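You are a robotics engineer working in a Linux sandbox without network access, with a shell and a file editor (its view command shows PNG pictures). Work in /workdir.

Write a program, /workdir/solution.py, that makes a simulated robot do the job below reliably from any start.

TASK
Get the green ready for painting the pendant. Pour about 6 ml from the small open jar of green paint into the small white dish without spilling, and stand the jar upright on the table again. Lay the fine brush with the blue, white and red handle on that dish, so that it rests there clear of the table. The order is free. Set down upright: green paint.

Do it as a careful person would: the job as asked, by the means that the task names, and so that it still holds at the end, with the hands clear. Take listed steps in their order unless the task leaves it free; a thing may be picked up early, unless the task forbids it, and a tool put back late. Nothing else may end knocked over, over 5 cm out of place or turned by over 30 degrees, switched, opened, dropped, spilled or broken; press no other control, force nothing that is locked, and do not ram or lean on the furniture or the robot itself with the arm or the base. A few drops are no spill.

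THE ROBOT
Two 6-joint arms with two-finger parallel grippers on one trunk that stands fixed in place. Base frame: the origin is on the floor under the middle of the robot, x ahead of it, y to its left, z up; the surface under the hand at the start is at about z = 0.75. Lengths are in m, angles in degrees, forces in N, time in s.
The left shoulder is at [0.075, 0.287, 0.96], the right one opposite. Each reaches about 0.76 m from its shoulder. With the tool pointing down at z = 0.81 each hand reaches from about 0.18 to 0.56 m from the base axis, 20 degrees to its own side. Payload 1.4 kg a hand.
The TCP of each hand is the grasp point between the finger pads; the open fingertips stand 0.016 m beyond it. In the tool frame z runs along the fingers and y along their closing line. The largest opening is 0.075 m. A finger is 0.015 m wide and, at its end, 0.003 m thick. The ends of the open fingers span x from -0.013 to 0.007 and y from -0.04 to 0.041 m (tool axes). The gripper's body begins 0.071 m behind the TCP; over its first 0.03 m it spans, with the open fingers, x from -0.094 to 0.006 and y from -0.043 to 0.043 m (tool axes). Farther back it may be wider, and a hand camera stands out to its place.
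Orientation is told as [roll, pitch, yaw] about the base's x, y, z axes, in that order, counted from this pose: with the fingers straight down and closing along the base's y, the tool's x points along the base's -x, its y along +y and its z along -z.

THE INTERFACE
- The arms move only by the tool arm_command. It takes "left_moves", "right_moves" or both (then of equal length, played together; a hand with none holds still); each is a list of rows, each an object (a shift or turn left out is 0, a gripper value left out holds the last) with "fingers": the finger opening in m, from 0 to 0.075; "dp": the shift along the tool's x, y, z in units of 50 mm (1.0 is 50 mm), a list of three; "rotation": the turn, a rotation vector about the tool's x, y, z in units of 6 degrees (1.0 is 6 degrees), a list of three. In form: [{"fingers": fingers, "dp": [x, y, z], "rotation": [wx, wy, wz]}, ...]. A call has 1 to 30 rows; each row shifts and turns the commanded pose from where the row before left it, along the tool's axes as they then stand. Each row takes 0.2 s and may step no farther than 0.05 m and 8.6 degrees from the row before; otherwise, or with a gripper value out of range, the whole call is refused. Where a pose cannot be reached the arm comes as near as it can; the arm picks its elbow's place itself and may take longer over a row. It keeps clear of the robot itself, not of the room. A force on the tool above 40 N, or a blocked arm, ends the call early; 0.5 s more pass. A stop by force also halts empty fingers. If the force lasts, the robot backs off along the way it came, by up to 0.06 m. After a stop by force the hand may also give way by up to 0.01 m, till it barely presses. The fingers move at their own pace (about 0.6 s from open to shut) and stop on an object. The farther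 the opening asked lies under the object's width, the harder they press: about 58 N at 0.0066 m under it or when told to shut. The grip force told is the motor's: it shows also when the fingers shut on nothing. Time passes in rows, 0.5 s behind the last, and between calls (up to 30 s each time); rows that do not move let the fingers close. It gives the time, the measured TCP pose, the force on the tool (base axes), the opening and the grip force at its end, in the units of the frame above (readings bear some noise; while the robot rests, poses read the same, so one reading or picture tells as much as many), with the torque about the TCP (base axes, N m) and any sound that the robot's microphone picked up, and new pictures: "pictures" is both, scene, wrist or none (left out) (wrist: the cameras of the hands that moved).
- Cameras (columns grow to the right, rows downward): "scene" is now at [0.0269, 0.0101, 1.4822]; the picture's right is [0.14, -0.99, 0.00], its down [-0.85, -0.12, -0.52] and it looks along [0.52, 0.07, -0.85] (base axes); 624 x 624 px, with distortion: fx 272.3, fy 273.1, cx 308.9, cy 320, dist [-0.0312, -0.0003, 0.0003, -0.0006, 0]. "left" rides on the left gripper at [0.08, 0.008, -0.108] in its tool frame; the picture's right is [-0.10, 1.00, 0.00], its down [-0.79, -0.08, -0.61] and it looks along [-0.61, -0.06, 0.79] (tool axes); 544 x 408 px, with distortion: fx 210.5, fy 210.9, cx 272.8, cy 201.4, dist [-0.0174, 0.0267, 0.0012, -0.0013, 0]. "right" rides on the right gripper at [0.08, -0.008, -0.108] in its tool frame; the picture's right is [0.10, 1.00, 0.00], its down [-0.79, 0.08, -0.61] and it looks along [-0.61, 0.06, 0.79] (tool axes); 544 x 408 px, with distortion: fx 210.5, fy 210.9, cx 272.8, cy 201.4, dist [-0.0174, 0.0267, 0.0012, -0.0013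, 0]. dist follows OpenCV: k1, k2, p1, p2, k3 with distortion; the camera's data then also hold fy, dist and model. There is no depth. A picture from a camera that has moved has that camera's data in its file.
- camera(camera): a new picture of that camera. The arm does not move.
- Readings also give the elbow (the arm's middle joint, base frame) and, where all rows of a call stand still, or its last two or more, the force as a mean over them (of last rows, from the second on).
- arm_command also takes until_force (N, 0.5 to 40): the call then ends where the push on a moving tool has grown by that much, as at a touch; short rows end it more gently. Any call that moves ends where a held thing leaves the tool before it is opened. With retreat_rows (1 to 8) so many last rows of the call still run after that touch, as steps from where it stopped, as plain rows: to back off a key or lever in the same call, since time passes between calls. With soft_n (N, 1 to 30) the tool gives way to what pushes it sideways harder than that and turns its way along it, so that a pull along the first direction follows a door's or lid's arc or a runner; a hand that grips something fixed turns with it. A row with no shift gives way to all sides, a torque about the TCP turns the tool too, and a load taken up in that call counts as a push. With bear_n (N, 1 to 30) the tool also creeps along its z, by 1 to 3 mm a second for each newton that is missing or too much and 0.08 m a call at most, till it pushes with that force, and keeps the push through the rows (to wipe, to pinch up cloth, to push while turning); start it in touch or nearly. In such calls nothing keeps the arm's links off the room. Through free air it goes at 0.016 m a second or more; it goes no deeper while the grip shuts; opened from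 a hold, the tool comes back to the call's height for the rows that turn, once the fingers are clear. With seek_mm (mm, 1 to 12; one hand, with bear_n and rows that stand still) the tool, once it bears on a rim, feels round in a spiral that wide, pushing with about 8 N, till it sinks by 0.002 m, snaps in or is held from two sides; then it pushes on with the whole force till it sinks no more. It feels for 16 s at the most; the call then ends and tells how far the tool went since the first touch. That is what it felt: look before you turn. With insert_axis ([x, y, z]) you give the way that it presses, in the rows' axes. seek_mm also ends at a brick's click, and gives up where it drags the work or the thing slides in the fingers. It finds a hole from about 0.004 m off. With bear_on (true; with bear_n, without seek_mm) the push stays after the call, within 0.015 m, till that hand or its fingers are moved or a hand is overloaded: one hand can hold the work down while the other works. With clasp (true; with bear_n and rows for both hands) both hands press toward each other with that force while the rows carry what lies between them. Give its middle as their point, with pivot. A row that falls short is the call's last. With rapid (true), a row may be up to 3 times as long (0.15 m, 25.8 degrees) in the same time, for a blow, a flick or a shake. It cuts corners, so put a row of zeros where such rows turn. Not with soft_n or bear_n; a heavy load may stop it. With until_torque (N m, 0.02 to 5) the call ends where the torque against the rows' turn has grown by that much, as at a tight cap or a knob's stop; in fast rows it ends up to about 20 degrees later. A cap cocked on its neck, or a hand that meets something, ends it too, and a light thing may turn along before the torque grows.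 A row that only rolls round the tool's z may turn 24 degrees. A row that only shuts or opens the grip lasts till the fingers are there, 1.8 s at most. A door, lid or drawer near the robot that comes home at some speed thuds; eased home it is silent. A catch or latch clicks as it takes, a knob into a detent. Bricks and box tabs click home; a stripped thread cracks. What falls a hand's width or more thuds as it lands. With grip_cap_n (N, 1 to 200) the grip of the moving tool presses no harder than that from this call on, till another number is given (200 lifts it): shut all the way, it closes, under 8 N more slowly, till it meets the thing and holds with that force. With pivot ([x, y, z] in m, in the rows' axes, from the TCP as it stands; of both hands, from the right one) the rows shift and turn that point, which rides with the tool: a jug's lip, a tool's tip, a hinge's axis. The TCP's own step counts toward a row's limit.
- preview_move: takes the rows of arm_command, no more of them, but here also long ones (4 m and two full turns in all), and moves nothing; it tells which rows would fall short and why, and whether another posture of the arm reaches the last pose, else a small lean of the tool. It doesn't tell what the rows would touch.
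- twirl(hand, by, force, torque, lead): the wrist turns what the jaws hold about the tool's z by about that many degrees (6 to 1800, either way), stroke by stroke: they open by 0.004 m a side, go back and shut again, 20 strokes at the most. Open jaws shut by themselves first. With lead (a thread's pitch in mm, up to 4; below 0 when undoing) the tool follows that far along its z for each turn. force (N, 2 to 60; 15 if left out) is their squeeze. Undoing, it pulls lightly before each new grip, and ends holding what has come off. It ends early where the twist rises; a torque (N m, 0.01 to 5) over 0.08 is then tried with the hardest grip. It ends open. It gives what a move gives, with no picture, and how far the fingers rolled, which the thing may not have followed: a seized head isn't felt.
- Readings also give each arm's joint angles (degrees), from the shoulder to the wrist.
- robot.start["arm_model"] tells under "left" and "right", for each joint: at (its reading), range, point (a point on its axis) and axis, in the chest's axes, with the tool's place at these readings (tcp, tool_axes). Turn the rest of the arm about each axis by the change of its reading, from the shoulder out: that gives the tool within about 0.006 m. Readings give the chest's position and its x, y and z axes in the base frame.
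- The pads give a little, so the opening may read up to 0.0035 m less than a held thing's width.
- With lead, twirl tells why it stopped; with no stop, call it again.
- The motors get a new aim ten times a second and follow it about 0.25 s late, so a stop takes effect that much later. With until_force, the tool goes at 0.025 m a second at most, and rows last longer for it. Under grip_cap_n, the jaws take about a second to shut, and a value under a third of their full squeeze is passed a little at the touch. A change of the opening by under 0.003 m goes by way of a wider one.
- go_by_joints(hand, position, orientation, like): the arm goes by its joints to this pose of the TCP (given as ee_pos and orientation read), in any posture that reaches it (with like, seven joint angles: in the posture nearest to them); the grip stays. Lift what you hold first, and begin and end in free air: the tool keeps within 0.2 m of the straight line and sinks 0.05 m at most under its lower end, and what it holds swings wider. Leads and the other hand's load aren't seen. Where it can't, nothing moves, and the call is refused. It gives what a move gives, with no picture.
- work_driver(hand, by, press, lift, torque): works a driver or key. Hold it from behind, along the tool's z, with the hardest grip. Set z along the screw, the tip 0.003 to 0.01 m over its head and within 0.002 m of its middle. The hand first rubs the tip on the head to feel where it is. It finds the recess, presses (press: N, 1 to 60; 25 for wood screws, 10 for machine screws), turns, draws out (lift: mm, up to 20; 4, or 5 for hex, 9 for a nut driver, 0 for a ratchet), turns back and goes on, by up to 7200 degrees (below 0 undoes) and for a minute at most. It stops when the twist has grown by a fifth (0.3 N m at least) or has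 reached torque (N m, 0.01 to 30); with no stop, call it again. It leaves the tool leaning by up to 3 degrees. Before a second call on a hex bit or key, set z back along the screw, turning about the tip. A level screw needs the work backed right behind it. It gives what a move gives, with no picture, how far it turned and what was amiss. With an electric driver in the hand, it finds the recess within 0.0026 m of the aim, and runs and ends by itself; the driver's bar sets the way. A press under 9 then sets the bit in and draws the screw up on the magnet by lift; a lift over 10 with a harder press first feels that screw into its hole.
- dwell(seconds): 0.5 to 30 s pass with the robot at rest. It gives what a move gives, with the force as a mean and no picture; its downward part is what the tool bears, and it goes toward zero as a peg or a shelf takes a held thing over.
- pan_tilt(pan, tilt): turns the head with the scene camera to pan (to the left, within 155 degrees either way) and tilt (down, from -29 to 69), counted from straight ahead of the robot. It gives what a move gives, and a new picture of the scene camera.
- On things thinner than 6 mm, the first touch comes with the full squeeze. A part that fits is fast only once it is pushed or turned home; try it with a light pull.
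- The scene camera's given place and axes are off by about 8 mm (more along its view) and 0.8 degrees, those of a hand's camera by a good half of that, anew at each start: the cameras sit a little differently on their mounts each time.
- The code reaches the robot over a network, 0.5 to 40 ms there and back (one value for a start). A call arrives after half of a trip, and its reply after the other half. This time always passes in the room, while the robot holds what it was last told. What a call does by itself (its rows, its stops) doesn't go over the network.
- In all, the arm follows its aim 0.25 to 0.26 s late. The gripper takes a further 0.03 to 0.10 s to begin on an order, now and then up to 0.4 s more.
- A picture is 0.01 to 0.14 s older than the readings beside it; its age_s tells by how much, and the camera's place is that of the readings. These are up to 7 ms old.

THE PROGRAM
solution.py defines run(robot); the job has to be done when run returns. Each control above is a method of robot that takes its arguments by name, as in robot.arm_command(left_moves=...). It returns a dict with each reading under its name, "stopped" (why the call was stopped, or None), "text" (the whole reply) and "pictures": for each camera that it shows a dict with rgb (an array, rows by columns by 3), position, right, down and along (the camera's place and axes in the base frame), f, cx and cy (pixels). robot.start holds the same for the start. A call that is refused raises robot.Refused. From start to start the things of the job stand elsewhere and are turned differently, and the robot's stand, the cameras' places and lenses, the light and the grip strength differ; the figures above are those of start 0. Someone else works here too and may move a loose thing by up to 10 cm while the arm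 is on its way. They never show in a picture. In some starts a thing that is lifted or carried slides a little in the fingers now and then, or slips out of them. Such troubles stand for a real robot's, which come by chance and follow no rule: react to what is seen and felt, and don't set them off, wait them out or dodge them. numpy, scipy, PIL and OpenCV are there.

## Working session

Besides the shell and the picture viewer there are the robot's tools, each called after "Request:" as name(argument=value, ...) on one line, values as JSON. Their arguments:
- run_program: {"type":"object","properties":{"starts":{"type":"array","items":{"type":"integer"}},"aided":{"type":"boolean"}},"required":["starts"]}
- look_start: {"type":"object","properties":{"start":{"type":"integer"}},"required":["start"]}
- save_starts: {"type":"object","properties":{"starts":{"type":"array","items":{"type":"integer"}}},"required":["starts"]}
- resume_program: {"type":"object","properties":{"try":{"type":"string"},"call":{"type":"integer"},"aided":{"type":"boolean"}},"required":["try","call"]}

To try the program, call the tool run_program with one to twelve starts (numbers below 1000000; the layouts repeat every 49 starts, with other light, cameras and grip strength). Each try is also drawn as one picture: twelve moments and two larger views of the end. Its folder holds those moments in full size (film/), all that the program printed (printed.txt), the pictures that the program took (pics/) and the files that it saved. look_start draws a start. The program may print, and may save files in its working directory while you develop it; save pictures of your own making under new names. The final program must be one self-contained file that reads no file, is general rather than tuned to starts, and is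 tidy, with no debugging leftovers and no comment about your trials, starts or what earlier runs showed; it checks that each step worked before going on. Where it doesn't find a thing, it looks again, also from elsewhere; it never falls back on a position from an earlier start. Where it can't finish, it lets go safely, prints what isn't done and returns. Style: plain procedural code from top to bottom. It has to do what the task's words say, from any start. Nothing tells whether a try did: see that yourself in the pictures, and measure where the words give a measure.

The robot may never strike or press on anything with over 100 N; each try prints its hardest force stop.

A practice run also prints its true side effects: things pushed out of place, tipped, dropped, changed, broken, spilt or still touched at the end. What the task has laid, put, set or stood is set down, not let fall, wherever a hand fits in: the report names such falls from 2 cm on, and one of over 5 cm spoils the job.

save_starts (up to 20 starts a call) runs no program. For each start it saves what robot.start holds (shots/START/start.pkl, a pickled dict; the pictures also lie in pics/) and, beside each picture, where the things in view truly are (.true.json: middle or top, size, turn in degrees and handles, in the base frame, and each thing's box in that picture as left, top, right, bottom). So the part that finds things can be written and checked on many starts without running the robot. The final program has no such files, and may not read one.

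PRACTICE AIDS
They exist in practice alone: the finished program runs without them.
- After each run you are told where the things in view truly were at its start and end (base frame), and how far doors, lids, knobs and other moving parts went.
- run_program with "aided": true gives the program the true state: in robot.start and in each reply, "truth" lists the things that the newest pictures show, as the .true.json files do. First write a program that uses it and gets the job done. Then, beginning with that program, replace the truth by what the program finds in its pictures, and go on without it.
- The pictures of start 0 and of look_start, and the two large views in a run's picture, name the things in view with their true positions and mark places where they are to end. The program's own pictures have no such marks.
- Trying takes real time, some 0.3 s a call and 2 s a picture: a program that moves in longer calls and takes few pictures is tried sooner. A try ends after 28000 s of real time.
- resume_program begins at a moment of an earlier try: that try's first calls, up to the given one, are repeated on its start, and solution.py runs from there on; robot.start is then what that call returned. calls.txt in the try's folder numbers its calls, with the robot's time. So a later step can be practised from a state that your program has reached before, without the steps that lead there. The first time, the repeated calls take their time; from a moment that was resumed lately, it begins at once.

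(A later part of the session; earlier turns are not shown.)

```bash
cd /workdir && cp solution.py old/final6.py && sed -n 1,440p solution.py
```

```text
"""Pour about 6 ml of green paint into the dish, stand the jar up again, lay the fine brush on the dish.

The head camera finds the things roughly; the hands' cameras then guide every grip and release.
Lengths are in m, angles in degrees. A pose is [x, y, z, yaw, lean, roll]: the fingers lean from
straight down toward the yaw, and the roll tips them sideways.
"""
from itertools import product
from types import SimpleNamespace

import cv2
import numpy as np
from scipy import ndimage
from scipy.optimize import minimize
from scipy.spatial.transform import Rotation

UP = np.array([0.0, 0.0, 1.0])
TRIES = 7

# The things of the job.
TABLE_Z = 0.75
WORK_MIDDLE, WORK_HALF = np.array([0.47, 0.0, TABLE_Z]), (0.4, 0.6)
MAP_CELL = 0.003
DISH_RADIUS = 0.0435
RIM_Z = TABLE_Z + 0.026
JAR_HEIGHT = 0.037
JAR_Z = TABLE_Z + JAR_HEIGHT / 2
JAR_LIP = np.array([0.012, 0.0, JAR_HEIGHT / 2])
JAR_PROFILE = ((0.0025, 0.0143), (0.004, 0.015), (0.0245, 0.015), (0.0275, 0.0124), (0.037, 0.0122))  # z, radius
BRUSH_RADIUS = 0.0025
BRUSH_BANDS = np.array([(-0.092, -0.040), (-0.032, 0.025), (0.034, 0.066)])  # red, white, blue; from the middle
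RESTING_GAP = 0.033  # farthest from the dish's middle that the brush's middle rests safely

# The paint is thick: how much leaves the jar depends on how far it is tilted, not on for how long.
POUR_TILTS = (111.0, 118.0)  # for 6 ml, and for topping up
PLANNED_TILT = 114.0  # that a way of pouring has to reach
POOL_AREA = 1350.0  # mm2 that 6 ml cover in the dish
WATCH_TILT = 50.0  # the camera sees the dish past the jar
BRIM_TILT = 66.0  # the paint is about to run
SLIDE_LIMIT = 0.005

# Ways of pouring, the best first: the roll of the left wrist, the tilt at which it begins to roll,
# and how far short of a distant dish the jar stays at first.
WAYS = ((-100, 0, 0), (100, 0, 0), (-110, 0, 0.025), (110, 0, 0.025), (-113, 0, 0.055), (113, 0, 0.055),
        (-85, 0, 0), (70, 35, 0), (45, 35, 0), (25, 35, 0))

# The hands; points are in tool axes.
SIDE = {"left": 1, "right": -1}
TOOL_DOWN = np.diag([-1.0, 1.0, -1.0])
FINGER_TIP = np.array([0.0, 0.0, 0.016])
FINGER_CORNER = np.array([0.0065, 0.0, 0.016])
BODY_CORNER = np.array([-0.094, 0.0, -0.071])
CAMERA = np.array([0.08, 0.0, -0.108])
CAMERA_RADIUS = 0.022
WRIST = np.array([-0.044, 0.0, -0.166])
FINGER_ROOT = ((-0.07, 0.0, -0.071), (0.0065, 0.0, -0.071), (0.0065, 0.033, -0.071))
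FINGER_OUTLINE = ((-0.032, 0.0007, -0.02), (-0.0075, 0.0007, 0.016), (0.0065, 0.0007, 0.016),
                  (0.0065, 0.0028, 0.016), (0.0065, 0.0075, -0.011), (0.0065, 0.0196, -0.04))  # y from the pad
JAR_LEANS = (35, 43, 48, 52, 55, 58, 61)
POURING_LEAN = 54  # leaning farther reaches farther, but holds the jar too high up for pouring
FAR = 0.5  # beyond this from its shoulder the arm's length limits a grip, within it the robot's body
TRAVEL_Z = TABLE_Z + 0.11
TOUCH_STEP = 0.003

# The arms stand on a plate that overhangs the table; this is its upper front edge.
PLATE_X, PLATE_Z = 0.166, 0.852

# Grips on the brush, the best first: how far the hand leans along the brush, and how far it tips about it.
BRUSH_GRIPS = ((0, 0), (12, 0), (6, 0), (24, 0), (-12, 0), (-20, 0),
               *product((0, -12), (8, -8)), *product((0, -12, 24), (15, -15)))
BRUSH_MARGINS = (0.025, 0.012, 0.0)  # reach to spare round a place seen from the head
CLOSE_MARGINS = (0.007, 0.0)  # and round a place seen from the hand
BRUSH_OPENING = 0.022


# ---------------------------------------------------------------- geometry

def unit(vector):
    return np.asarray(vector, float) / np.linalg.norm(vector)


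def heading(yaw):
    return np.array([np.cos(np.radians(yaw)), np.sin(np.radians(yaw)), 0.0])


def yaw_of(vector):
    return float(np.degrees(np.arctan2(vector[1], vector[0])))


def wrap(angle):
    return (angle + 180.0) % 360.0 - 180.0


def gap(a, b):
    """Distance between points as seen from above."""
    return np.hypot(a[..., 0] - b[..., 0], a[..., 1] - b[..., 1])


def at_height(point, z):
    return np.array([point[0], point[1], z, *point[3:]])


def axes_of(pose):
    return Rotation.from_euler("xyz", [pose[5], -pose[4], pose[3]], degrees=True).as_matrix() @ TOOL_DOWN


def from_tool(pose, point):
    return pose[:3] + axes_of(pose) @ point


def to_tool(pose, point):
    return axes_of(pose).T @ (point - pose[:3])


def moved(pose, shift):
    return pose + np.array([*shift, 0, 0, 0])


def backed(pose, distance):
    return moved(pose, -distance * axes_of(pose)[:, 2])


def pose_with(point, place, yaw, lean=0.0, roll=0.0):
    """The pose that has a point of the tool at a place."""
    pose = np.array([*place, yaw, lean, roll])
    return moved(pose, -axes_of(pose) @ point)


def project(picture, points):
    """Pixels (column, row) of points."""
    axes = np.array([picture["right"], picture["down"], picture["along"]])
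    local = (np.asarray(points, float) - picture["position"]) @ axes.T
    depth = np.maximum(local[..., 2], 1e-3)
    x, y = np.clip(local[..., 0] / depth, -2, 2), np.clip(local[..., 1] / depth, -2, 2)
    k1, k2, p1, p2, k3 = picture.get("dist", np.zeros(5))
    r2 = x * x + y * y
    radial = 1 + r2 * (k1 + r2 * (k2 + r2 * k3))
    u = x * radial + 2 * p1 * x * y + p2 * (r2 + 2 * x * x)
    v = y * radial + 2 * p2 * x * y + p1 * (r2 + 2 * y * y)
    return np.stack([picture["f"] * u + picture["cx"], picture.get("fy", picture["f"]) * v + picture["cy"]], -1)


def seen_on(picture, point, z):
    """The point at a height that lies on the same line of sight."""
    sight = point - picture["position"]
    return point + sight * (z - point[2]) / sight[2]


def sample(image, pixels, border=cv2.BORDER_REPLICATE):
    """Image values at a two-dimensional array of pixels."""
    return cv2.remap(image, pixels.astype(np.float32), None, cv2.INTER_LINEAR, borderMode=border)


def level_grid(middle, half, cell):
    """Points of a level plane: rows run along x, columns along y."""
    x, y = np.meshgrid(np.arange(-half[0], half[0], cell), np.arange(-half[1], half[1], cell), indexing="ij")
    return np.stack([x, y, 0 * x], -1) + middle


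def top_view(picture, grid, border=cv2.BORDER_REPLICATE):
    return sample(picture["rgb"].astype(np.float32), project(picture, grid), border)


def blank(image, pixels):
    """Set the image to zero within the hull of some pixels."""
    cv2.fillConvexPoly(image, cv2.convexHull(np.int32(np.round(pixels))), 0)


def shifted(image, offset):
    """The image read at an offset of (rows, columns)."""
    matrix = np.float32([[1, 0, -offset[1]], [0, 1, -offset[0]]])
    return cv2.warpAffine(image, matrix, image.shape[1::-1], borderMode=cv2.BORDER_REPLICATE)


# ---------------------------------------------------------------- finding things

def greenness(rgb):
    rgb = rgb.astype(np.float32)
    return (rgb[..., 1] - np.maximum(rgb[..., 0], rgb[..., 2])) / (rgb[..., 1] + 20)


def search_dish(picture, middle, half, least=0.5, cell=0.002):
    """Middle of the rim of a pale disc of the dish's size, or None."""
    grid = level_grid(middle, half, cell)
    pale = np.log(cv2.GaussianBlur(top_view(picture, grid).min(-1), (0, 0), 0.7) + 15)
    steps = []
    for yaw in range(0, 360, 15):
        way = heading(yaw) / cell
        steps.append(shifted(pale, way * (DISH_RADIUS - 0.004)) - shifted(pale, way * (DISH_RADIUS + 0.005)))
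    score = np.sort(np.minimum(steps, 0.8), axis=0)[3:18].mean(0)
    best = np.unravel_index(score.argmax(), score.shape)
    return grid[best] if score[best] > least else None


def jar_likeness(picture, green, place):
    """How much the picture looks like the standing jar at a place: all green, with little green around it."""
    outline = jar_outline(picture, place, UP)
    size = np.ptp(outline, axis=0).mean()
    window = np.mgrid[-25:26, -25:26].T * size / 25 + outline.mean(0)
    inside = np.zeros(window.shape[:2], np.uint8)
    cv2.fillPoly(inside, [np.round((outline - window[0, 0]) * 25 / size).astype(np.int32)], 1)
    away = cv2.distanceTransform(1 - inside, cv2.DIST_L2, 3)
    inside, around = inside > 0, (away > 2) & (away < 11)
    green, pale = sample(green, window), sample(picture["rgb"], window).min(-1)
    whiteness = np.log((np.percentile(pale[inside], 70) + 15) / (np.median(pale[around]) + 15))
    return np.clip(green[inside] / 0.3, 0, 1).mean() - 0.8 * np.mean(green[around] > 0.15) - max(whiteness, -0.2) / 2


def search_jar(picture, middle, half, dish):
    """Middle of the standing jar, or None; paint in the dish does not count."""
    green = greenness(picture["rgb"])
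    grid = level_grid(at_height(middle, JAR_Z), half, 0.003)
    blobs = cv2.GaussianBlur(np.maximum(greenness(top_view(picture, grid)), 0), (0, 0), 3)
    peaks = (blobs > 0.1) & (blobs == ndimage.maximum_filter(blobs, 5)) & (gap(grid, dish) > DISH_RADIUS)
    places = grid[ndimage.binary_dilation(peaks, iterations=2)]
    scores = [jar_likeness(picture, green, place) for place in places]
    return places[np.argmax(scores)] if max(scores, default=0) > 0.6 else None


def hidden(picture, points):
    """Whether the robot's plate hides points, or in a close view its hand or the picture's edge."""
    eye = picture["position"]
    past_plate = eye[0] + (points[..., 0] - eye[0]) * (eye[2] - PLATE_Z) / (eye[2] - points[..., 2])
    clear = sample(picture["clear"], project(picture, points)) if "clear" in picture else 1
    return (past_plate < PLATE_X + 0.008) | (clear == 0)


def band_mean(image, band, cell):
    """At each pixel, the mean over a stretch of its row."""
    mean = cv2.blur(image, (round(abs(band[1] - band[0]) / cell) | 1, 1))
    return np.roll(mean, -round(np.mean(band) / cell), 1)


def search_brush(picture, middle, half, dish, cell=0.002, yaws=range(0, 180, 3)):
    """(middle, yaw) of a thin line that is red, then white, then blue; or None.

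    Hidden stretches count half, and so does the white band where it lies over the white dish.
    """
    grid = level_grid(middle, half, cell)
    r, g, b = view = np.moveaxis(np.log(top_view(picture, grid, cv2.BORDER_CONSTANT) + 20), -1, 0)
    layers = [(r - g) / 0.35, (2 * view.min(0) - view.max(0)) / 0.3, (b - r) / 0.35, hidden(picture, grid),
              gap(grid, seen_on(picture, dish, middle[2])) < DISH_RADIUS + 0.005]
    best = (0.0, None, None)
    size, aside = int(np.hypot(*grid.shape[:2])), round(0.008 / cell)
    for yaw in yaws:
        cos, sin = heading(yaw)[:2]
        matrix = np.array([[sin, cos, 0], [cos, -sin, 0]])
        matrix[:, 2] = np.array(half[::-1]) / cell - matrix[:, :2].sum(1) * size / 2
        *colours, unseen, on_dish = [cv2.warpAffine(np.float32(layer), matrix, (size, size),
                                                    flags=cv2.INTER_LINEAR | cv2.WARP_INVERSE_MAP) for layer in layers]
        ridges = [colour - np.maximum(np.roll(colour, aside, 0), np.roll(colour, -aside, 0)) for colour in colours]
        ridges[1] += 0.5 * on_dish
        ridges = [np.where(unseen > 0.5, 0.5, np.clip(ridge, -0.3, 1)) for ridge in ridges]
        for bands in (BRUSH_BANDS, -BRUSH_BANDS):
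            score = np.clip(3 - 5 * band_mean(unseen, (bands[0, 0], bands[2, 1]), cell), 0, 1)
            for ridge, band in zip(ridges, bands):
                score *= np.maximum(band_mean(ridge, band, cell), 0.03)
            row, column = np.unravel_index(score.argmax(), score.shape)
            if score[row, column] > best[0]:
                offset = (column - size / 2) * heading(yaw) + (row - size / 2) * heading(yaw + 90)
                best = (score[row, column], middle + offset * cell, yaw)
    return best[1:] if best[0] > 0.1 else None


def free_room(picture, grid, jar):
    """For each point of the table, the distance to the nearest thing other than the jar."""
    view = top_view(picture, grid).astype(np.uint8)
    bare = cv2.medianBlur(view, round(0.16 / MAP_CELL) | 1)
    free = np.abs(np.log((view + 20.0) / (bare + 20.0))).max(-1) < 0.35
    free |= gap(grid, seen_on(picture, jar, TABLE_Z)) < 0.04
    return ndimage.distance_transform_edt(free & ~hidden(picture, grid)) * MAP_CELL


# ---------------------------------------------------------------- measuring with a hand's camera

def along_outline(corners, count):
    """Evenly spaced pixels on a polyline, and the normals on its left."""
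    sides = np.diff(corners, axis=0)
    lengths = np.maximum(np.linalg.norm(sides, axis=1), 1e-9)
    ends = np.cumsum(lengths)
    at = (np.arange(count) + 0.5) / count * ends[-1]
    side = np.searchsorted(ends, at)
    way = sides[side] / lengths[side, None]
    return corners[side + 1] - way * (ends[side] - at)[:, None], way[:, ::-1] * [1, -1]


def edge_steps(image, pixels, normals, reach):
    """How much higher the image is just inside an outline than just outside it."""
    inside, outside = sample(image, np.array([pixels - reach * normals, pixels + reach * normals]))
    return inside - outside


def fit(score, guess, spread, reaches):
    """The parameters near a guess that make score(parameters, reach) greatest, from coarse to fine."""
    for reach in reaches:
        simplex = guess + np.vstack([np.zeros(len(guess)), np.diag(spread) * reach])
        result = minimize(lambda values: -score(values, reach), guess, method="Nelder-Mead",
                          options={"initial_simplex": simplex, "xatol": 5e-5, "fatol": 1e-3})
        guess = result.x
    return guess, -result.fun


def across_view(picture, half, step):
    """Shifts on a grid at right angles to the camera's view."""
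    steps = np.arange(-half, half + step / 2, step)
    return [a * picture["right"] + b * picture["down"] for a in steps for b in steps]


def fit_fingers(picture, opening):
    """How far the camera sits from its told place, from the fingers' outline; all in tool axes."""
    dark = -np.log(cv2.GaussianBlur(picture["rgb"].astype(np.float32).mean(-1), (0, 0), 0.7) + 15)

    def score(shift, reach):
        steps = []
        for side in (1, -1):
            corners = (np.array(FINGER_OUTLINE) + [0, opening / 2, 0]) * [1, side, 1]
            pixels, normals = along_outline(project(picture, corners - shift), 90)
            steps.append(edge_steps(dark, pixels, side * normals, reach))
        return np.tanh(np.array(steps) / 0.8).mean()

    guess = max(across_view(picture, 0.012, 0.002), key=lambda shift: score(shift, 3))
    return fit(score, guess, np.full(3, 0.001), (3, 1.5, 0.8))


def jar_outline(picture, middle, axis):
    """The outline of the jar's green: up one side, over the mouth, down the other side and round the foot."""
    foot = middle - axis * JAR_HEIGHT / 2
    side = unit(np.cross(foot - picture["position"], axis))
    camera_height = (picture["position"] - foot) @ axis
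    points = []
    for sense in (1, -1):
        points += [(-sense * radius, 0, z) for z, radius in JAR_PROFILE[::sense]]
        z, radius = JAR_PROFILE[::sense][-1]
        angles = 180 - np.arange(15, 181, 15) * np.sign(camera_height - z)
        points += [sense * radius * heading(angle) + z * UP for angle in angles]
    return project(picture, foot + np.array(points) @ [side, np.cross(axis, side), axis])


def jar_colour(picture, distance):
    """How green each pixel is; the orange stripe on the jar's label counts as the green above and below it."""
    red, green, blue = np.moveaxis(cv2.GaussianBlur(picture["rgb"].astype(np.float32), (0, 0), 0.6), -1, 0)
    colour = np.maximum(green - np.maximum(red, blue), 0)
    stripe = np.ones((round(0.008 * picture["f"] / distance) | 1, 1))
    return np.where(blue < 0.7 * red, cv2.morphologyEx(colour, cv2.MORPH_CLOSE, stripe), colour)


def fit_jar(picture, guess, axis, search):
    """Middle of the jar from its outline, and how well that fits (0 to 1)."""
    sight = guess - picture["position"]
    distance = np.linalg.norm(sight)
    frame = np.array([picture["right"], np.cross(unit(sight), picture["right"]), unit(sight)])
    shifts = np.array(across_view(picture, search, 0.003))
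    green = jar_colour(picture, distance)
    green /= max(np.percentile(sample(green, project(picture, [guess + shifts])), 97), 20)

    def score(values, reach):
        outline = jar_outline(picture, guess + values[:3] @ frame, unit(axis + values[3] * frame[0]))
        pixels, normals = along_outline(outline, 120)
        edge = np.tanh(2 * edge_steps(green, pixels, normals, reach)).mean()
        outside = sample(green, np.array([pixels + (reach + extra) * normals for extra in (2, 4)]))
        return edge - np.clip(2 * outside.min(0) - 0.2, 0, 1).mean() - 5 * values[3] ** 2

    fits = []
    for depth in (-0.16, 0, 0.16):
        starts = [np.array([*frame @ (shift + depth * sight), 0]) for shift in shifts]
        start = max(starts, key=lambda values: score(values, 4))
        fits.append(fit(score, start, np.array([0.0007, 0.0007, 0.003, 0.01]), (4, 2, 1)))
    fits = [(values, quality - 0.7 * abs(values[2]) / distance)
            for values, quality in fits if abs(values[2]) < distance / 3]
    values = max(fits, key=lambda entry: entry[1], default=(np.zeros(4), 0))[0]
    return guess + values[:3] @ frame, score(values, 2.5)


def rim_outline(picture, middle, slope):
    angles = np.linspace(0, -2 * np.pi, 73)
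    ring = np.stack([np.cos(angles), np.sin(angles)], -1) * DISH_RADIUS
    return project(picture, middle + np.column_stack([ring, ring @ slope]))


def fit_dish(picture, guess):
    """Middle of the dish's rim from its outline, and how well that fits (0 to 1)."""
    pale = np.log(cv2.GaussianBlur(picture["rgb"].astype(np.float32).min(-1), (0, 0), 0.7) + 60)

    def score(values, reach):
        outline = rim_outline(picture, guess + values[:3], values[3:])
        return np.tanh(edge_steps(pale, *along_outline(outline, 144), reach) / 0.5).mean() - values[3:] @ values[3:]

    values, _ = fit(score, np.zeros(5), np.array([0.001, 0.001, 0.002, 0.01, 0.01]), (5, 2.5, 1, 1))
    return guess + values[:3], score(values, 2.5)


def paint_area(picture, dish):
    """Area (mm2) of the green pool in the dish."""
    floor = dish - UP * (RIM_Z - TABLE_Z - 0.006)
    grid = level_grid(floor, (DISH_RADIUS, DISH_RADIUS), 0.0005)
    green = (greenness(top_view(picture, grid)) > 0.25) & (gap(grid, floor) < DISH_RADIUS - 0.003)
    return ndimage.binary_opening(green & ~hidden(picture, grid), iterations=3).sum() * 0.25


# ---------------------------------------------------------------- moving

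class Setback(Exception):
    """A step did not work; the scene has to be looked at afresh."""


def measured(job, hand):
    roll, pitch, yaw = job.reading[hand + "_orientation"]
    return np.array([*job.reading[hand + "_ee_pos"], yaw, -pitch, roll])


def shoulder(job, hand):
    return np.array(job.robot.start["arm_model"][hand]["point"][0]) + job.robot.start["chest position"]


def outward(job, hand, point):
    """Yaw from a shoulder toward a point."""
    return yaw_of(point[:3] - shoulder(job, hand))


def swing(job, hand, start, goal, spacing=0.15):
    """Poses that lead on from a start to a goal round the shoulder, so that they stay within reach."""
    centre = shoulder(job, hand)
    ends = []
    for pose in (start, goal):
        out = outward(job, hand, pose)
        ends.append([out, gap(pose, centre), pose[2], wrap(pose[3] - out), pose[4], pose[5]])
    count = int(np.max(np.abs(np.subtract(*ends)) / [100, 1, 1, 200, 200, 200]) / spacing) + 1
    return [np.array([*at_height(centre + heading(out) * radius, z), out + twist, lean, roll])
            for out, radius, z, twist, lean, roll in np.linspace(*ends, count + 1)[1:]]


def rows_through(job, hand, poses, stride, turn):
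    """Rows that lead the commanded pose through poses, by at most a stride and a turn each."""
    rows = []
    for pose, goal in zip([job.command[hand], *poses], poses):
        shift = to_tool(pose, goal[:3])
        rotation = Rotation.from_matrix(axes_of(pose).T @ axes_of(goal)).as_rotvec()
        count = int(max(np.linalg.norm(shift) / stride, np.degrees(np.linalg.norm(rotation)) / turn)) + 1
        for index in range(count):
            step = Rotation.from_rotvec(-rotation * index / count).apply(shift) / count
            rows.append({"dp": (step / 0.05).tolist(), "rotation": (np.degrees(rotation) / count / 6).tolist()})
```

```bash
cd /workdir && sed -n 440,830p solution.py
```

```text
            rows.append({"dp": (step / 0.05).tolist(), "rotation": (np.degrees(rotation) / count / 6).tolist()})
    return rows


def in_reach(job, hand, poses, spare=0.01):
    """Whether an arm can go through poses, with some length to spare."""
    poses = [moved(pose, spare * heading(outward(job, hand, pose))) for pose in poses]
    rows = rows_through(job, hand, swing(job, hand, job.command[hand], poses[0]) + poses[1:], 1.0, 180)
    return "every row is in reach" in job.robot.preview_move(**{hand + "_moves": rows})["text"]


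def has_leeway(job, hand, poses, margin):
    """Whether poses stay in reach if they turn out farther, nearer, or closer to the trunk by a margin."""
    toward_trunk = [moved(pose, -margin * heading(0)) for pose in poses]
    return (in_reach(job, hand, poses, margin) and in_reach(job, hand, poses, -margin)
            and in_reach(job, hand, toward_trunk, 0))


def clears_plate(pose, margin):
    """Whether the hand's camera keeps off the robot's plate."""
    camera = from_tool(pose, CAMERA)
    return np.hypot(max(camera[0] - margin - PLATE_X, 0), max(camera[2] - PLATE_Z, 0)) > CAMERA_RADIUS + 0.012


def send_rows(job, hand, rows, **options):
    """Play rows, check that the hand still has what it held, and tell whether they ran to their end."""
    job.reading = job.robot.arm_command(**{hand + "_moves": rows}, **options)
    lost = job.held and job.held.hand == hand and job.reading[hand + "_width"] < 0.5 * job.held.width
    cut_short = job.reading["stopped"] or "out of reach" in job.reading["text"]
    if lost or cut_short:
        job.command[hand] = measured(job, hand)
    if lost:
        name, job.held = job.held.name, None
        raise Setback(f"the {name} has left the fingers")
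    return not cut_short


def move(job, hand, poses, stride=0.01, turn=5.0):
    """Lead a tool through poses; tell whether it got there."""
    rows = rows_through(job, hand, poses, stride, turn)
    for first in range(0, len(rows), 30):
        if not send_rows(job, hand, rows[first:first + 30]):
            return False
    job.command[hand] = poses[-1]
    return True


def swing_to(job, hand, pose, stride=0.03):
    for _ in range(2):
        if move(job, hand, swing(job, hand, job.command[hand], pose), stride, 7):
            return
    raise Setback(f"the {hand} arm did not get where it was sent")


def nudge(job, hand, shift):
    return move(job, hand, [moved(job.command[hand], shift)])


def reach_for(job, hand, pose):
    """Move slowly to a pose, or as near to it as leaves the elbow a little bent."""
    for short in np.arange(0, 0.03, 0.002):
        goal = moved(pose, -short * heading(outward(job, hand, pose)))
        if in_reach(job, hand, [goal], 0.004):
            move(job, hand, [goal], 0.004)
            return
    raise Setback(f"the {hand} arm does not reach so far")


def set_fingers(job, hand, opening):
    send_rows(job, hand, [{"fingers": opening}] * 3)
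    return job.reading[hand + "_width"]


def lower_to_touch(job, hand):
    """Lower a tool in small steps till it stops following, and ease off till it barely presses."""
    heights, stalled = [measured(job, hand)[2]], 0
    for _ in range(22):
        if not nudge(job, hand, -TOUCH_STEP * UP) and job.reading["stopped"]:
            return
        heights.append(measured(job, hand)[2])
        stalled = stalled + 1 if heights[-2] - heights[-1] < 0.6 * TOUCH_STEP else 0
        push = job.reading[hand + "_ft_force"][2]
        steps = 2 if push > 5 else 3 if push > 2.5 else 5
        if len(heights) > steps and heights[-1 - steps] - heights[-1] < 0.6 * TOUCH_STEP:
            nudge(job, hand, max(stalled - 2, 1) * TOUCH_STEP * UP)
            return
    raise Setback(f"the {hand} hand met nothing on its way down")


def clear_of_hand(picture, pose, opening):
    """The inner pixels of a hand's picture that its fingers and body leave free."""
    clear = np.pad(np.ones(picture["rgb"][1:-1, 1:-1].shape[:2], np.uint8), 1)
    finger = np.array(FINGER_OUTLINE + FINGER_ROOT) + [0, opening / 2, 0]
    body = np.array([[x, y, z] for x in (BODY_CORNER[0], FINGER_CORNER[0]) for y in (-0.06, 0.06)
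                     for z in (BODY_CORNER[2], CAMERA[2] - 0.02)])
    for part in (finger, finger * [1, -1, 1], body):
        blank(clear, project(picture, pose[:3] + part @ axes_of(pose).T))
    return clear


def hand_picture(job, hand):
    send_rows(job, hand, [{"dp": [0, 0, 0]}], pictures="wrist")
    picture, pose = dict(job.reading["pictures"][hand]), measured(job, hand)
    picture["position"] = picture["position"] + axes_of(pose) @ job.camera_shift[hand]
    picture["clear"] = clear_of_hand(picture, pose, job.reading[hand + "_width"])
    return picture


def rise(job, hand):
    """Lift a hand out from among the things on the table, a little toward where the arm has most room."""
    for _ in range(3):
        pose = job.command[hand]
        if pose[2] > TRAVEL_Z - 0.03:
            return
        outward_by = np.interp(gap(pose, shoulder(job, hand)), [0.4, 0.7], [0.01, -0.03])
        move(job, hand, [at_height(moved(pose, outward_by * heading(outward(job, hand, pose))), TRAVEL_Z - 0.02)])
    raise Setback(f"the {hand} hand cannot be lifted")


def park(job, hand):
    """Raise a hand and swing it aside, out of the head camera's view of the work."""
    rest = np.array([0.34, 0.44 * SIDE[hand], TABLE_Z + 0.27, 0, 50, 0])
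    if np.linalg.norm(job.command[hand][:3] - rest[:3]) > 0.02:
        rise(job, hand)
        swing_to(job, hand, rest, 0.04)
        job.command[hand] = measured(job, hand)


def check_camera(job, hand):
    """See that a hand's camera works, and find where it sits on its mount from the open fingers in its picture."""
    pose = measured(job, hand)
    picture = hand_picture(job, hand)
    if picture["rgb"].std() < 5:
        print(f"The {hand} hand is left out: its camera shows nothing")
        return
    job.hands.append(hand)
    picture["position"] = to_tool(pose, picture["position"])
    for key in ("right", "down", "along"):
        picture[key] = axes_of(pose).T @ picture[key]
    shift, quality = fit_fingers(picture, job.reading[hand + "_width"])
    if quality > 0.3 and np.linalg.norm(shift) < 0.02:
        job.camera_shift[hand] = shift


# ---------------------------------------------------------------- looking over the table

def views(job):
    """Pictures of the table, first from the head and then from the hands."""
    for pan, tilt in ((0, 60), (20, 50), (-20, 69)):
        job.reading = job.robot.pan_tilt(pan=pan, tilt=tilt)
        yield job.reading["pictures"]["scene"]
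    for (x, y, height, lean), hand in product(((0.32, 0.14, 0.2, -15), (0.42, 0.08, 0.25, 20)), job.hands[::-1]):
        set_fingers(job, hand, 0.075)
        swing_to(job, hand, np.array([x, y * SIDE[hand], TABLE_Z + height, 0, lean, 0]))
        picture = hand_picture(job, hand)
        del picture["clear"]  # in so wide a search, nothing behind the hand counts as possibly there
        park(job, hand)
        yield picture


def survey(job, needed):
    """Clear the view and find the dish, and with it the brush, or the jar and the free parts of the table."""
    for hand in SIDE:
        park(job, hand)
    seen = job.seen = dict.fromkeys(("dish", "jar", "brush"))
    for picture in views(job):
        if seen["dish"] is None:
            seen["dish"] = search_dish(picture, at_height(WORK_MIDDLE, RIM_Z), WORK_HALF)
        if seen["dish"] is None:
            continue
        if needed == "brush":
            seen["brush"] = search_brush(picture, WORK_MIDDLE, WORK_HALF, seen["dish"])
        else:
            seen["jar"] = search_jar(picture, WORK_MIDDLE, WORK_HALF, seen["dish"])
        if seen["jar"] is not None:
            job.room = free_room(picture, job.grid, seen["jar"])
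        if seen[needed] is not None:
            return picture
    raise Setback("cannot find the " + ("dish" if seen["dish"] is None else needed))


def room_at(job, point):
    return job.room.flat[gap(job.grid, point).argmin()]


# ---------------------------------------------------------------- taking the jar and standing it up

def jar_grip(jar, yaw, lean):
    """The pose that holds the jar as low down as the camera under the hand allows."""
    foot = jar - UP * JAR_HEIGHT / 2
    depth = np.interp(lean, [52, 58], [0.006, 0.002])
    pose = pose_with(FINGER_CORNER, foot + 0.005 * UP + depth * heading(yaw), yaw, lean)
    clearance = CAMERA_RADIUS + np.interp(lean, [55, 62], [0.005, 0])
    return moved(pose, UP * max(0, foot[2] + clearance - from_tool(pose, CAMERA)[2]))


def facing_pose(jar, yaw, lean):
    return at_height(backed(jar_grip(jar, yaw, lean), 0.1), TRAVEL_Z - 0.01)


def crowding(job, pose):
    """How badly the fingers and the camera crowd other things at a pose near the table."""
    tips = [from_tool(pose, FINGER_TIP + [0, side * 0.033, 0]) for side in (1, -1)]
    cost = sum(max(0, 0.02 - room_at(job, tip)) for tip in tips) * 60
    for distance in (0, 0.03):
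        camera = from_tool(backed(pose, distance), CAMERA)
        if camera[2] - CAMERA_RADIUS < RIM_Z + 0.012:
            cost += max(0, 0.03 - room_at(job, camera)) * 10
            cost += max(0, DISH_RADIUS + 0.055 - gap(camera, job.seen["dish"])) * 300
    return cost


def can_grip(job, hand, jar, twist, lean):
    """Whether a hand can come from before the jar to a grip on it, with some room to spare."""
    yaw = outward(job, hand, jar) + twist
    path = [facing_pose(jar, yaw, lean), backed(jar_grip(jar, yaw, lean), 0.06), jar_grip(jar, yaw, lean)]
    if gap(jar, shoulder(job, hand)) > FAR:
        return in_reach(job, hand, path, 0.015 if twist else np.interp(lean, [48, 58, 61], [0.015, 0.01, -0.02]))
    return all(clears_plate(pose, 0.015) for pose in path) and has_leeway(job, hand, path, 0.02)


def choose_grip(job, hand, jar, liked):
    """(yaw, lean) of the least crowded grip on the jar that is in reach, near a liked twist; or None."""
    out = outward(job, hand, jar)
    leans, twists = JAR_LEANS[:3], range(-75, 76, 15)
    if gap(jar, shoulder(job, hand)) > FAR:
        leans, twists = [lean for lean in JAR_LEANS if can_grip(job, hand, jar, 0, lean)], range(-45, 46, 15)
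    grips = []
    for twist, lean in product(twists, leans):
        cost = abs(twist - liked) / 100 + abs(lean - 43) / 30 + 2 * (lean > POURING_LEAN)
        grips.append((cost + crowding(job, jar_grip(jar, out + twist, lean)), twist, lean))
    for cost, twist, lean in sorted(grips):
        if cost < 6 and can_grip(job, hand, jar, twist, lean):
            return out + twist, lean
    return None


def look_at_jar(job, hand, guess, search, least=0.35):
    jar, quality = fit_jar(hand_picture(job, hand), guess, UP, search)
    if quality < least or abs(jar[2] - JAR_Z) > 0.05:
        raise Setback("the jar is not standing where it was expected")
    return jar


def look_at_held_jar(job):
    """Measure where the jar sits in the fingers, and how far it has slid."""
    held = job.held
    picture = hand_picture(job, held.hand)
    pose = measured(job, held.hand)
    jar, quality = fit_jar(picture, from_tool(pose, held.middle), axes_of(pose) @ held.axis, 0.018)
    if quality > 0.45:
        shift, sight = to_tool(pose, jar) - held.middle, unit(held.middle - CAMERA)
        held.slid += shift - sight * (shift @ sight)
        held.middle += shift
    blank(picture["clear"], jar_outline(picture, from_tool(pose, held.middle), axes_of(pose) @ held.axis))
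    return picture


def has_slid(job):
    return np.linalg.norm(job.held.slid) > SLIDE_LIMIT


def carrying_pose(job, pose):
    """The pose at the least height at which the held jar and the camera pass over what lies there."""
    jar, camera = from_tool(pose, job.held.middle), from_tool(pose, CAMERA)
    near_dish = (DISH_RADIUS + 0.06, DISH_RADIUS + 0.11)
    jar_z = job.held.stood[2] + max(np.interp(room_at(job, jar), [0.03, 0.05], [0.028, 0.02]),
                                    np.interp(gap(jar, job.seen["dish"]), near_dish, [0.044, 0]))
    camera_z = TABLE_Z + CAMERA_RADIUS + np.interp(gap(camera, job.seen["dish"]), near_dish, [0.044, 0.025])
    return moved(pose, UP * max(jar_z - jar[2], camera_z - camera[2]))


def carry_jar(job, goal):
    """Carry the upright jar low, so that a slip does little harm, and look at it after each short leg."""
    hand, had_slid = job.held.hand, has_slid(job)
    path = [job.command[hand], *swing(job, hand, job.command[hand], goal, 0.02)]
    for first in range(0, len(path) - 1, 3):
        sag = np.clip(job.command[hand][2] - measured(job, hand)[2], 0, 0.02)
        stride = np.interp(max(gap(pose, shoulder(job, hand)) for pose in path[first:first + 4]),
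                           [0.62, 0.7], [0.015, 0.005])
        move(job, hand, [moved(carrying_pose(job, pose), sag * UP) for pose in path[first:first + 4]], stride)
        look_at_held_jar(job)
        if has_slid(job) and not had_slid:
            raise Setback("the jar has slid in the fingers")


def face_jar(job, hand, grip):
    """Bring an open hand before the jar and find the jar with its camera."""
    set_fingers(job, hand, 0.065)
    swing_to(job, hand, facing_pose(job.seen["jar"], *grip))
    return look_at_jar(job, hand, job.seen["jar"], 0.036, 0.45)


def close_in(job, hand, jar, yaw, lean):
    """Bring the open fingers round the jar, looking at it after each move; tell where it is."""
    move(job, hand, [facing_pose(jar, yaw, lean), backed(jar_grip(jar, yaw, lean), 0.04)])
    jar = look_at_jar(job, hand, jar, 0.015)
    most_lean = JAR_LEANS[-1] if gap(jar, shoulder(job, hand)) > FAR else lean
    lift = 0.0
    for attempt in range(6):
        while lean < most_lean and not in_reach(job, hand, [jar_grip(jar, yaw, lean)]):
            lean += 1
        if attempt and job.reading[hand + "_ft_force"][2] > 3:  # a fingertip drags on the table
            lift = min(lift + 0.004, 0.007)
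        goal = moved(jar_grip(jar, yaw, lean), lift * UP)
        miss = (goal - measured(job, hand))[:3]
        # Drawing back makes the soft arm sink, so a grip that is a little deep is left so.
        miss -= np.clip(miss @ heading(yaw), -0.004, 0) * heading(yaw)
        if np.linalg.norm(miss) < 0.002 + 0.001 * attempt:
            return jar
        reach_for(job, hand, np.array([*job.command[hand][:3] + miss, *goal[3:]]))
        jar = jar + (look_at_jar(job, hand, jar, 0.012) - jar) / (1 + attempt / 2)
    raise Setback("the fingers did not get round the jar")


def take_jar(job, hand, grip):
    """Grip the jar and lift it a little."""
    jar = face_jar(job, hand, grip)
    grip = choose_grip(job, hand, jar, grip[0] - outward(job, hand, job.seen["jar"])) or grip
    jar = close_in(job, hand, jar, *grip)
    width = set_fingers(job, hand, 0.0)
    if not 0.018 < width < 0.034:
        raise Setback("the fingers did not close on the jar")
    pose = measured(job, hand)
    job.held = SimpleNamespace(name="jar", hand=hand, width=width, taken=pose, lean=pose[4], stood=jar,
                               middle=to_tool(pose, jar) * [1, 0, 1], axis=axes_of(pose).T @ UP, slid=np.zeros(3))
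    if job.home is None:
        job.home = jar
    # The head's map of the table is off by as much as its place for the jar was.
    job.room = shifted(job.room, (job.seen["jar"] - jar) / MAP_CELL)
    reach_for(job, hand, moved(pose, 0.03 * UP - 0.008 * heading(pose[3])))
    look_at_held_jar(job)


def spot_costs(job, goal, hands):
    """For each point of the table, how bad a place it is for the jar.

    A good one is free, in easy reach of some hands, and beside a goal rather than before it. It lies
    roughly between the dish and the jar's first place, where the table surely does not end.
    """
    grid, dish = job.grid, job.seen["dish"]
    detour = gap(grid, dish) + gap(grid, job.home) - gap(dish, job.home)
    cost = gap(grid, goal) + 2 * np.maximum(0, detour - 0.12) + 5 * np.maximum(0, 0.14 - gap(grid, dish))
    if has_slid(job):
        return cost + 10 * np.maximum(0, 0.04 - job.room)
    for hand in hands:
        cost += 5 * np.maximum(0, np.abs(gap(grid, shoulder(job, hand)) - 0.48) - 0.13)
    return cost + 10 * np.maximum(0, 0.05 - job.room) + np.maximum(0, goal[0] - grid[..., 0])


def standing_pose(job, takers):
    """The pose that stands the held jar at or near its first place; a jar that has slid goes no farther."""
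    held = job.held
    goal = from_tool(job.command[held.hand], held.middle) if has_slid(job) else job.home
    put_back = pose_with(held.middle, held.stood, *held.taken[3:])
    if gap(held.stood, goal) < 0.03 and room_at(job, held.stood) > 0 and (has_slid(job) or not takers):
        return put_back
    cost = spot_costs(job, goal, {held.hand, *takers})
    for _ in range(40):
        spot = at_height(job.grid.reshape(-1, 3)[cost.argmin()], held.stood[2])
        for twist in (0, 20, -20, 40, -40):
            pose = pose_with(held.middle, spot, outward(job, held.hand, spot) + twist, held.lean)
            if crowding(job, pose) < 1 and in_reach(job, held.hand, [backed(pose, 0.06), pose]):
                return pose
        cost[gap(job.grid, spot) < 0.025] = np.inf
    return put_back


def lower_jar(job, takers):
    """Carry the held jar to a free spot and lower it till it touches; tell where it is then."""
    held, hand = job.held, job.held.hand
    pose = standing_pose(job, takers)
    if gap(pose, job.command[hand]) > 0.03:
        carry_jar(job, pose)
    move(job, hand, [at_height(pose, min(pose[2] + 0.016, job.command[hand][2]))])
    lower_to_touch(job, hand)
    return from_tool(measured(job, hand), held.middle)


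def stand_jar(job, takers=()):
    """Set the held jar down on the bare table, let go, draw back and see that it stands.

    The takers are the hands that are to pick it up again.
    """
    hand = job.held.hand
    jar = lower_jar(job, takers)
    if jar[2] > job.held.stood[2] + 0.004:  # something lies under it
        job.room = np.minimum(job.room, gap(job.grid, jar) - 0.025)
        nudge(job, hand, 0.03 * UP)
        jar = lower_jar(job, takers)
    set_fingers(job, hand, 0.06)
```

```bash
cd /workdir && sed -n 830,1190p solution.py
```

```text
    set_fingers(job, hand, 0.06)
    job.held = None
    rise(job, hand)
    look_at_jar(job, hand, jar, 0.015)


# ---------------------------------------------------------------- pouring

def pouring_pose(job, held, dish, way, tilt):
    """The pose that holds the jar tilted forward, its lip over the dish once paint can run.

    The jar tips across the arm's plane, where the wrist has the range for it.
    """
    roll, roll_from, short = way
    centre, out, lean = shoulder(job, held.hand), outward(job, held.hand, dish), held.lean - tilt
    radius = max(gap(dish, centre) - np.interp(tilt, [50, 72], [short, 0]), np.interp(tilt, [20, 60], [0.39, 0.2]))
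    place = at_height(centre + radius * heading(out), dish[2] + np.interp(tilt, [0, 45, 70], [0.065, 0.06, 0.035]))
    lip = held.middle + axes_of([0, 0, 0, 0, held.lean, 0]).T @ JAR_LIP
    wrist_ahead = from_tool(pose_with(lip, np.zeros(3), 0, lean), WRIST)[0]
    roll = np.interp(tilt, [roll_from, 45 + roll_from / 2], [0, SIDE[held.hand] * roll])
    twist = yaw_of(heading(roll) * [np.cos(np.radians(lean)), 1, 0])
    twist += np.degrees(np.arcsin(np.clip(wrist_ahead * heading(twist)[1] / radius, -1, 1)))
    pose = pose_with(lip, place, out + twist, lean)
    return moved(pose, UP * max(0, dish[2] + 0.005 - from_tool(pose, BODY_CORNER)[2]))


def tilting_path(job, held, dish, way, first, last):
    tilts = np.linspace(first, last, int(abs(last - first) / 10) + 2)
    return [pouring_pose(job, held, dish, way, tilt) for tilt in tilts]


def watching_pose(job, held, dish, way):
    """A pose from which the hand's camera sees the dish past the jar."""
    pose = pouring_pose(job, held, dish, way, WATCH_TILT)
    return moved(pose, 0.02 * UP + 0.05 * heading(pose[3]))


def choose_way(job, held, dish):
    """The best way of pouring that is in reach, with a margin if it can be; or None."""
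    for margins in ((0.01, -0.015), (0,)):
        for way in WAYS:
            path = tilting_path(job, held, dish, way, 0, WATCH_TILT) + [watching_pose(job, held, dish, way)]
            path += tilting_path(job, held, dish, way, WATCH_TILT, PLANNED_TILT)
            if all(in_reach(job, held.hand, path, margin) for margin in margins):
                return way
    return None


def look_at_dish(job, picture):
    """Note where the dish is in a hand's picture, and tell how far that is from where it was last seen."""
    expected = job.seen["dish"]
    rough = search_dish(picture, expected, (0.14, 0.14), 0.15)
    dish, quality = fit_dish(picture, expected if rough is None else rough)
    if quality < 0.4 or abs(dish[2] - RIM_Z) > 0.03:
        raise Setback("the dish is not where it was expected")
    job.seen["dish"] = dish
    return gap(dish, expected)


def tilt_jar(job, dish, way, goal, turn=5.5):
    held = job.held
    for _ in range(2):
        path = tilting_path(job, held, dish, way, held.lean - job.command[held.hand][4], goal)
        if move(job, held.hand, path, 0.012, turn):
            return


def watch_dish(job, way):
    """Look at the dish past the half-tilted jar, note where it is, and tell the area of the paint in it."""
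    move(job, job.held.hand, [watching_pose(job, job.held, job.seen["dish"], way)])
    picture = look_at_held_jar(job)
    look_at_dish(job, picture)
    return paint_area(picture, job.seen["dish"])


def bring_over_dish(job):
    """Bring the jar, half tilted, over the dish; tell the way to pour and the area of the paint there."""
    held = job.held
    for _ in range(3):
        expected = job.seen["dish"]
        carry_jar(job, pouring_pose(job, held, expected, WAYS[0], 0))
        way = choose_way(job, held, expected)
        if way is None:
            break
        tilt_jar(job, expected, way, WATCH_TILT)
        pool = watch_dish(job, way)
        path = tilting_path(job, held, job.seen["dish"], way, WATCH_TILT, PLANNED_TILT)
        if gap(job.seen["dish"], expected) < 0.04 and in_reach(job, held.hand, path, 0):
            return way, pool
        tilt_jar(job, expected, way, 0)
    raise Setback(f"the {held.hand} arm cannot pour where the dish stands")


def take_aim(job, way):
    """Correct the aim at a last look; tell whether the dish is under the jar and the jar has not slid."""
    dish, quality = fit_dish(look_at_held_jar(job), job.seen["dish"])
    if quality < 0.3 or gap(dish, job.seen["dish"]) > 0.02 or has_slid(job):
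        return False
    if in_reach(job, job.held.hand, tilting_path(job, job.held, dish, way, BRIM_TILT, PLANNED_TILT), 0):
        job.seen["dish"] = dish
    return gap(dish, job.seen["dish"]) < 0.015


def pour(job):
    """Pour from the held jar till the pool in the dish is as large as it should be."""
    way, pool = bring_over_dish(job)
    for tilt in POUR_TILTS:
        if pool > 0.88 * POOL_AREA or has_slid(job):
            break
        tilt_jar(job, job.seen["dish"], way, BRIM_TILT)
        if not take_aim(job, way):
            break
        tilt_jar(job, job.seen["dish"], way, tilt, 2.2)
        job.reading = job.robot.dwell(seconds=5)
        tilt_jar(job, job.seen["dish"], way, WATCH_TILT)
        job.reading = job.robot.dwell(seconds=3)
        pool = watch_dish(job, way)
    tilt_jar(job, job.seen["dish"], way, 0)
    if pool < 0.6 * POOL_AREA:
        raise Setback("too little paint is in the dish")


def pouring_hands(job):
    """The hands that can pour where the dish stands, the nearer one first."""
    jar, dish = job.seen["jar"], job.seen["dish"]
    middle = to_tool(jar_grip(jar, 0, 45), jar)
    hands = sorted(job.hands, key=lambda hand: gap(dish, shoulder(job, hand)))
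    return [hand for hand in hands if choose_way(job, SimpleNamespace(hand=hand, lean=45, middle=middle), dish)]


def choose_hand(job, pourers):
    """A hand and its grip on the jar: one that can go on to pour, else the one that reaches the jar best."""
    liked = (0, 15, -15, 30, -30)[job.attempt % 5]  # a new attempt comes from a new side
    grips = {}
    for hand in dict.fromkeys([*pourers, *job.hands]):
        grip = choose_grip(job, hand, job.seen["jar"], liked)
        if grip and hand in pourers and grip[1] < POURING_LEAN:
            return hand, grip
        if grip:
            grips[hand] = grip
    if not grips:
        raise Setback("no arm reaches the jar")
    return min(grips.items(), key=lambda entry: gap(job.seen["jar"], shoulder(job, entry[0])))


def do_pouring(job):
    """Take the jar and pour; a jar that is too far off for that is first stood nearer."""
    for _ in range(3):
        survey(job, "jar")
        pourers = pouring_hands(job)
        if not pourers:
            raise Setback("no arm can pour where the dish stands")
        hand, grip = choose_hand(job, pourers)
        take_jar(job, hand, grip)
        if hand in pourers and job.held.lean < POURING_LEAN + 1 and job.held.width > 0.025 and not has_slid(job):
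            pour(job)
            return
        stand_jar(job, [hand if hand in pourers else pourers[0]])
    raise Setback("no hand got a hold on the jar that is fit for pouring")


def do_standing(job):
    """Stand the jar up; if it is out of the hand already, see that it stands."""
    if job.held:
        stand_jar(job)
    else:
        survey(job, "jar")
        face_jar(job, *choose_hand(job, []))


# ---------------------------------------------------------------- the brush

def brush_pose(place, yaw, lean, tip):
    """The pose with the fingertips at a place, leaning along a level brush and tipped about it."""
    roll, pitch, yaw = Rotation.from_euler("yxz", [-lean, tip, yaw], degrees=True).as_euler("xyz", degrees=True)
    return pose_with(FINGER_TIP, place, yaw, -pitch, roll)


def over_brush(pose):
    """From a pose at the brush, one above it for a first look."""
    return moved(pose, np.interp(pose[0] - PLATE_X, [0.07, 0.11], [0.12, 0.07]) * UP)


def over_dish(pose):
    """From a pose at the dish, the one above it from which the camera sees the whole rim."""
    return moved(pose, 0.04 * UP + 0.02 * heading(pose[3]))


def laying_pose(job, hand, lean, start, dish, margin):
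    """A pose in reach that has the brush, taken at a lean, level across the dish; or None."""
    twist_now = wrap(start[3] - outward(job, hand, start))
    choices = [(twist, 0) for twist in range(-90, 91, 30)]
    choices += [(twist, tip) for twist in (-80, 80) for tip in range(10, 51, 10)]
    for twist, tip in sorted(choices, key=lambda choice: abs(choice[0] - twist_now) + 8 * choice[1]):
        pose = brush_pose(dish, outward(job, hand, dish) + twist, lean, -np.sign(twist) * tip)
        path = [*swing(job, hand, start, over_dish(pose)), moved(pose, -0.01 * UP)]
        if clears_plate(pose, margin) and has_leeway(job, hand, path, margin):
            return pose
    return None


def choose_brush_grip(job, hands, margins, middle, along):
    """A hand, and its yaw, lean and tip, with which the brush can be taken from above and laid on the dish."""
    for hand in hands:
        set_fingers(job, hand, BRUSH_OPENING)
    for margin, (lean, tip) in product(margins, BRUSH_GRIPS):
        choices = []
        for hand, yaw in product(hands, (along, along + 180)):
            pose, twist = brush_pose(middle, yaw, lean, tip), abs(wrap(yaw - outward(job, hand, middle)))
            if twist > 115 or (hand, lean, tip) in job.missed or not clears_plate(pose, margin):
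                continue
            turned = [brush_pose(middle, yaw + turn, lean, tip) for turn in (-200 * margin, 200 * margin)]
            if has_leeway(job, hand, [*map(over_brush, turned), moved(pose, -0.01 * UP)], margin):
                laying = laying_pose(job, hand, lean, over_brush(pose), job.seen["dish"], margin)
                if laying is not None:
                    cost = abs(laying[5]) + gap(middle, shoulder(job, hand)) + twist / 1000
                    choices.append((cost, hand, (yaw, lean, tip)))
        if choices:
            return min(choices)[1:]
    job.missed.clear()
    raise Setback("no arm reaches both the brush and the dish")


def look_at_brush(job, hand, middle, yaw, within=0.03):
    """Middle and yaw of the brush, which has to lie near the given ones."""
    yaws = yaw + np.arange(-12, 12.1, 1.0)
    found = search_brush(hand_picture(job, hand), middle, (0.13, 0.13), job.seen["dish"], 0.001, yaws)
    if found is None or gap(found[0], middle) > within:
        raise Setback("the brush is not where it was expected")
    return found


def face_brush(job):
    """Bring a hand over the brush and find it with that hand's camera; tell the hand, the middle and the grip."""
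    middle, along = job.seen["brush"]
    hand, (yaw, lean, tip) = choose_brush_grip(job, job.hands, BRUSH_MARGINS, middle, along)
    swing_to(job, hand, over_brush(brush_pose(middle, yaw, lean, tip)))
    set_fingers(job, hand, 0.05)
    middle, yaw = look_at_brush(job, hand, middle, yaw, 0.06)
    set_fingers(job, hand, BRUSH_OPENING)
    pose = brush_pose(middle, yaw, lean, tip)
    if tip or not has_leeway(job, hand, [over_brush(pose), pose], CLOSE_MARGINS[0]):
        hand, (yaw, lean, tip) = choose_brush_grip(job, [hand], CLOSE_MARGINS, middle, yaw)
        swing_to(job, hand, over_brush(brush_pose(middle, yaw, lean, tip)))
    return hand, middle, (yaw, lean, tip)


def take_brush(job):
    """Come down over the middle of the brush, feel for the table, grip and lift."""
    hand, middle, (yaw, lean, tip) = face_brush(job)
    move(job, hand, [brush_pose(middle + 0.025 * UP, yaw, lean, tip)])
    sightings = [middle]
    for attempt in range(3):
        middle, yaw = look_at_brush(job, hand, middle, yaw)
        sightings.append(middle)
        if attempt and abs((middle - from_tool(measured(job, hand), FINGER_TIP)) @ heading(yaw + 90)) < 0.0025:
            break
        goal = brush_pose(middle + 0.016 * UP, yaw, lean, tip)
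        move(job, hand, [moved(goal, (job.command[hand] - measured(job, hand))[:3])])
    lower_to_touch(job, hand)
    pose = measured(job, hand)
    table = min(from_tool(pose, FINGER_CORNER * [side, 1, 1])[2] for side in (1, -1))
    middle = at_height(np.median(sightings, axis=0), table + BRUSH_RADIUS)
    width = set_fingers(job, hand, 0.0)
    if not 0.0015 < width < 0.009:
        job.missed.add((hand, lean, tip))
        raise Setback("the fingers did not close on the brush")
    job.held = SimpleNamespace(name="brush", hand=hand, width=width, taken=pose, lean=lean,
                               middle=to_tool(pose, middle) * [1, 0, 1])
    rise(job, hand)


def bring_brush_over_dish(job):
    """Carry the held brush to just above the dish, and follow the dish if it has been moved; tell the pose."""
    held, hand = job.held, job.held.hand
    for _ in range(4):
        dish = job.seen["dish"]
        poses = (laying_pose(job, hand, held.lean, job.command[hand], dish, margin) for margin in BRUSH_MARGINS)
        pose = next((pose for pose in poses if pose is not None), None)
        if pose is None:
            break
        swing_to(job, hand, over_dish(pose), 0.02)
        if look_at_dish(job, hand_picture(job, hand)) < 0.03:
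            move(job, hand, [pose_with(held.middle, job.seen["dish"] + 0.02 * UP, *pose[3:])])
            if look_at_dish(job, hand_picture(job, hand)) < 0.02:
                return pose
            rise(job, hand)
    raise Setback(f"the {hand} arm does not reach the dish")


def lay_brush(job):
    """Lower the held brush on to the rim of the dish, let go and see that it rests there."""
    held, hand = job.held, job.held.hand
    pose, dish = bring_brush_over_dish(job), job.seen["dish"]
    nudge(job, hand, dish + 0.01 * UP - from_tool(measured(job, hand), held.middle))
    lower_to_touch(job, hand)
    set_fingers(job, hand, 0.012)
    set_fingers(job, hand, 0.018)
    job.held = None
    move(job, hand, [moved(backed(job.command[hand], 0.02), 0.04 * UP)], 0.006)
    set_fingers(job, hand, 0.07)
    look_at_brush(job, hand, dish + BRUSH_RADIUS * UP, yaw_of(axes_of(pose)[:, 1]) + 90, RESTING_GAP)


def do_brush(job):
    """Lay the brush on the dish, unless it is seen to rest there."""
    picture = survey(job, "brush")
    if gap(seen_on(picture, job.seen["brush"][0], RIM_Z), job.seen["dish"]) > RESTING_GAP:
        take_brush(job)
        lay_brush(job)


# ---------------------------------------------------------------- the job

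def let_go(job):
    """Set down whatever is held, open the hands and take them clear."""
    if job.held and job.held.name == "jar":
        stand_jar(job)
    elif job.held:
        swing_to(job, job.held.hand, moved(job.held.taken, 0.06 * UP), 0.02)
        move(job, job.held.hand, [moved(job.held.taken, 0.01 * UP)])
        lower_to_touch(job, job.held.hand)
        job.held = None
    for hand in SIDE:
        set_fingers(job, hand, min(job.reading[hand + "_width"] + 0.025, 0.07))
        park(job, hand)


def carry_out(job, step):
    """Try a step till it has worked; tell whether it has."""
    for attempt in range(TRIES):
        job.attempt = attempt
        try:
            if attempt or (job.held and step is not do_standing):
                let_go(job)
            step(job)
            return True
        except (Setback, job.robot.Refused) as trouble:
            print("Setback:", trouble)
    return False


def run(robot):
    job = SimpleNamespace(robot=robot, reading=robot.start, hands=[], command={}, camera_shift={}, held=None,
                          seen={}, home=None, grid=level_grid(WORK_MIDDLE, WORK_HALF, MAP_CELL), room=None,
                          missed=set(), attempt=0)
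    for hand in SIDE:
        job.command[hand], job.camera_shift[hand] = measured(job, hand), np.zeros(3)
    for hand in SIDE:
        park(job, hand)
        check_camera(job, hand)
    for name, step in (("pouring the paint", do_pouring), ("standing the jar upright", do_standing),
                       ("laying the brush on the dish", do_brush), ("taking the hands clear", let_go)):
        if not carry_out(job, step):
            print("Not done:", name)
```

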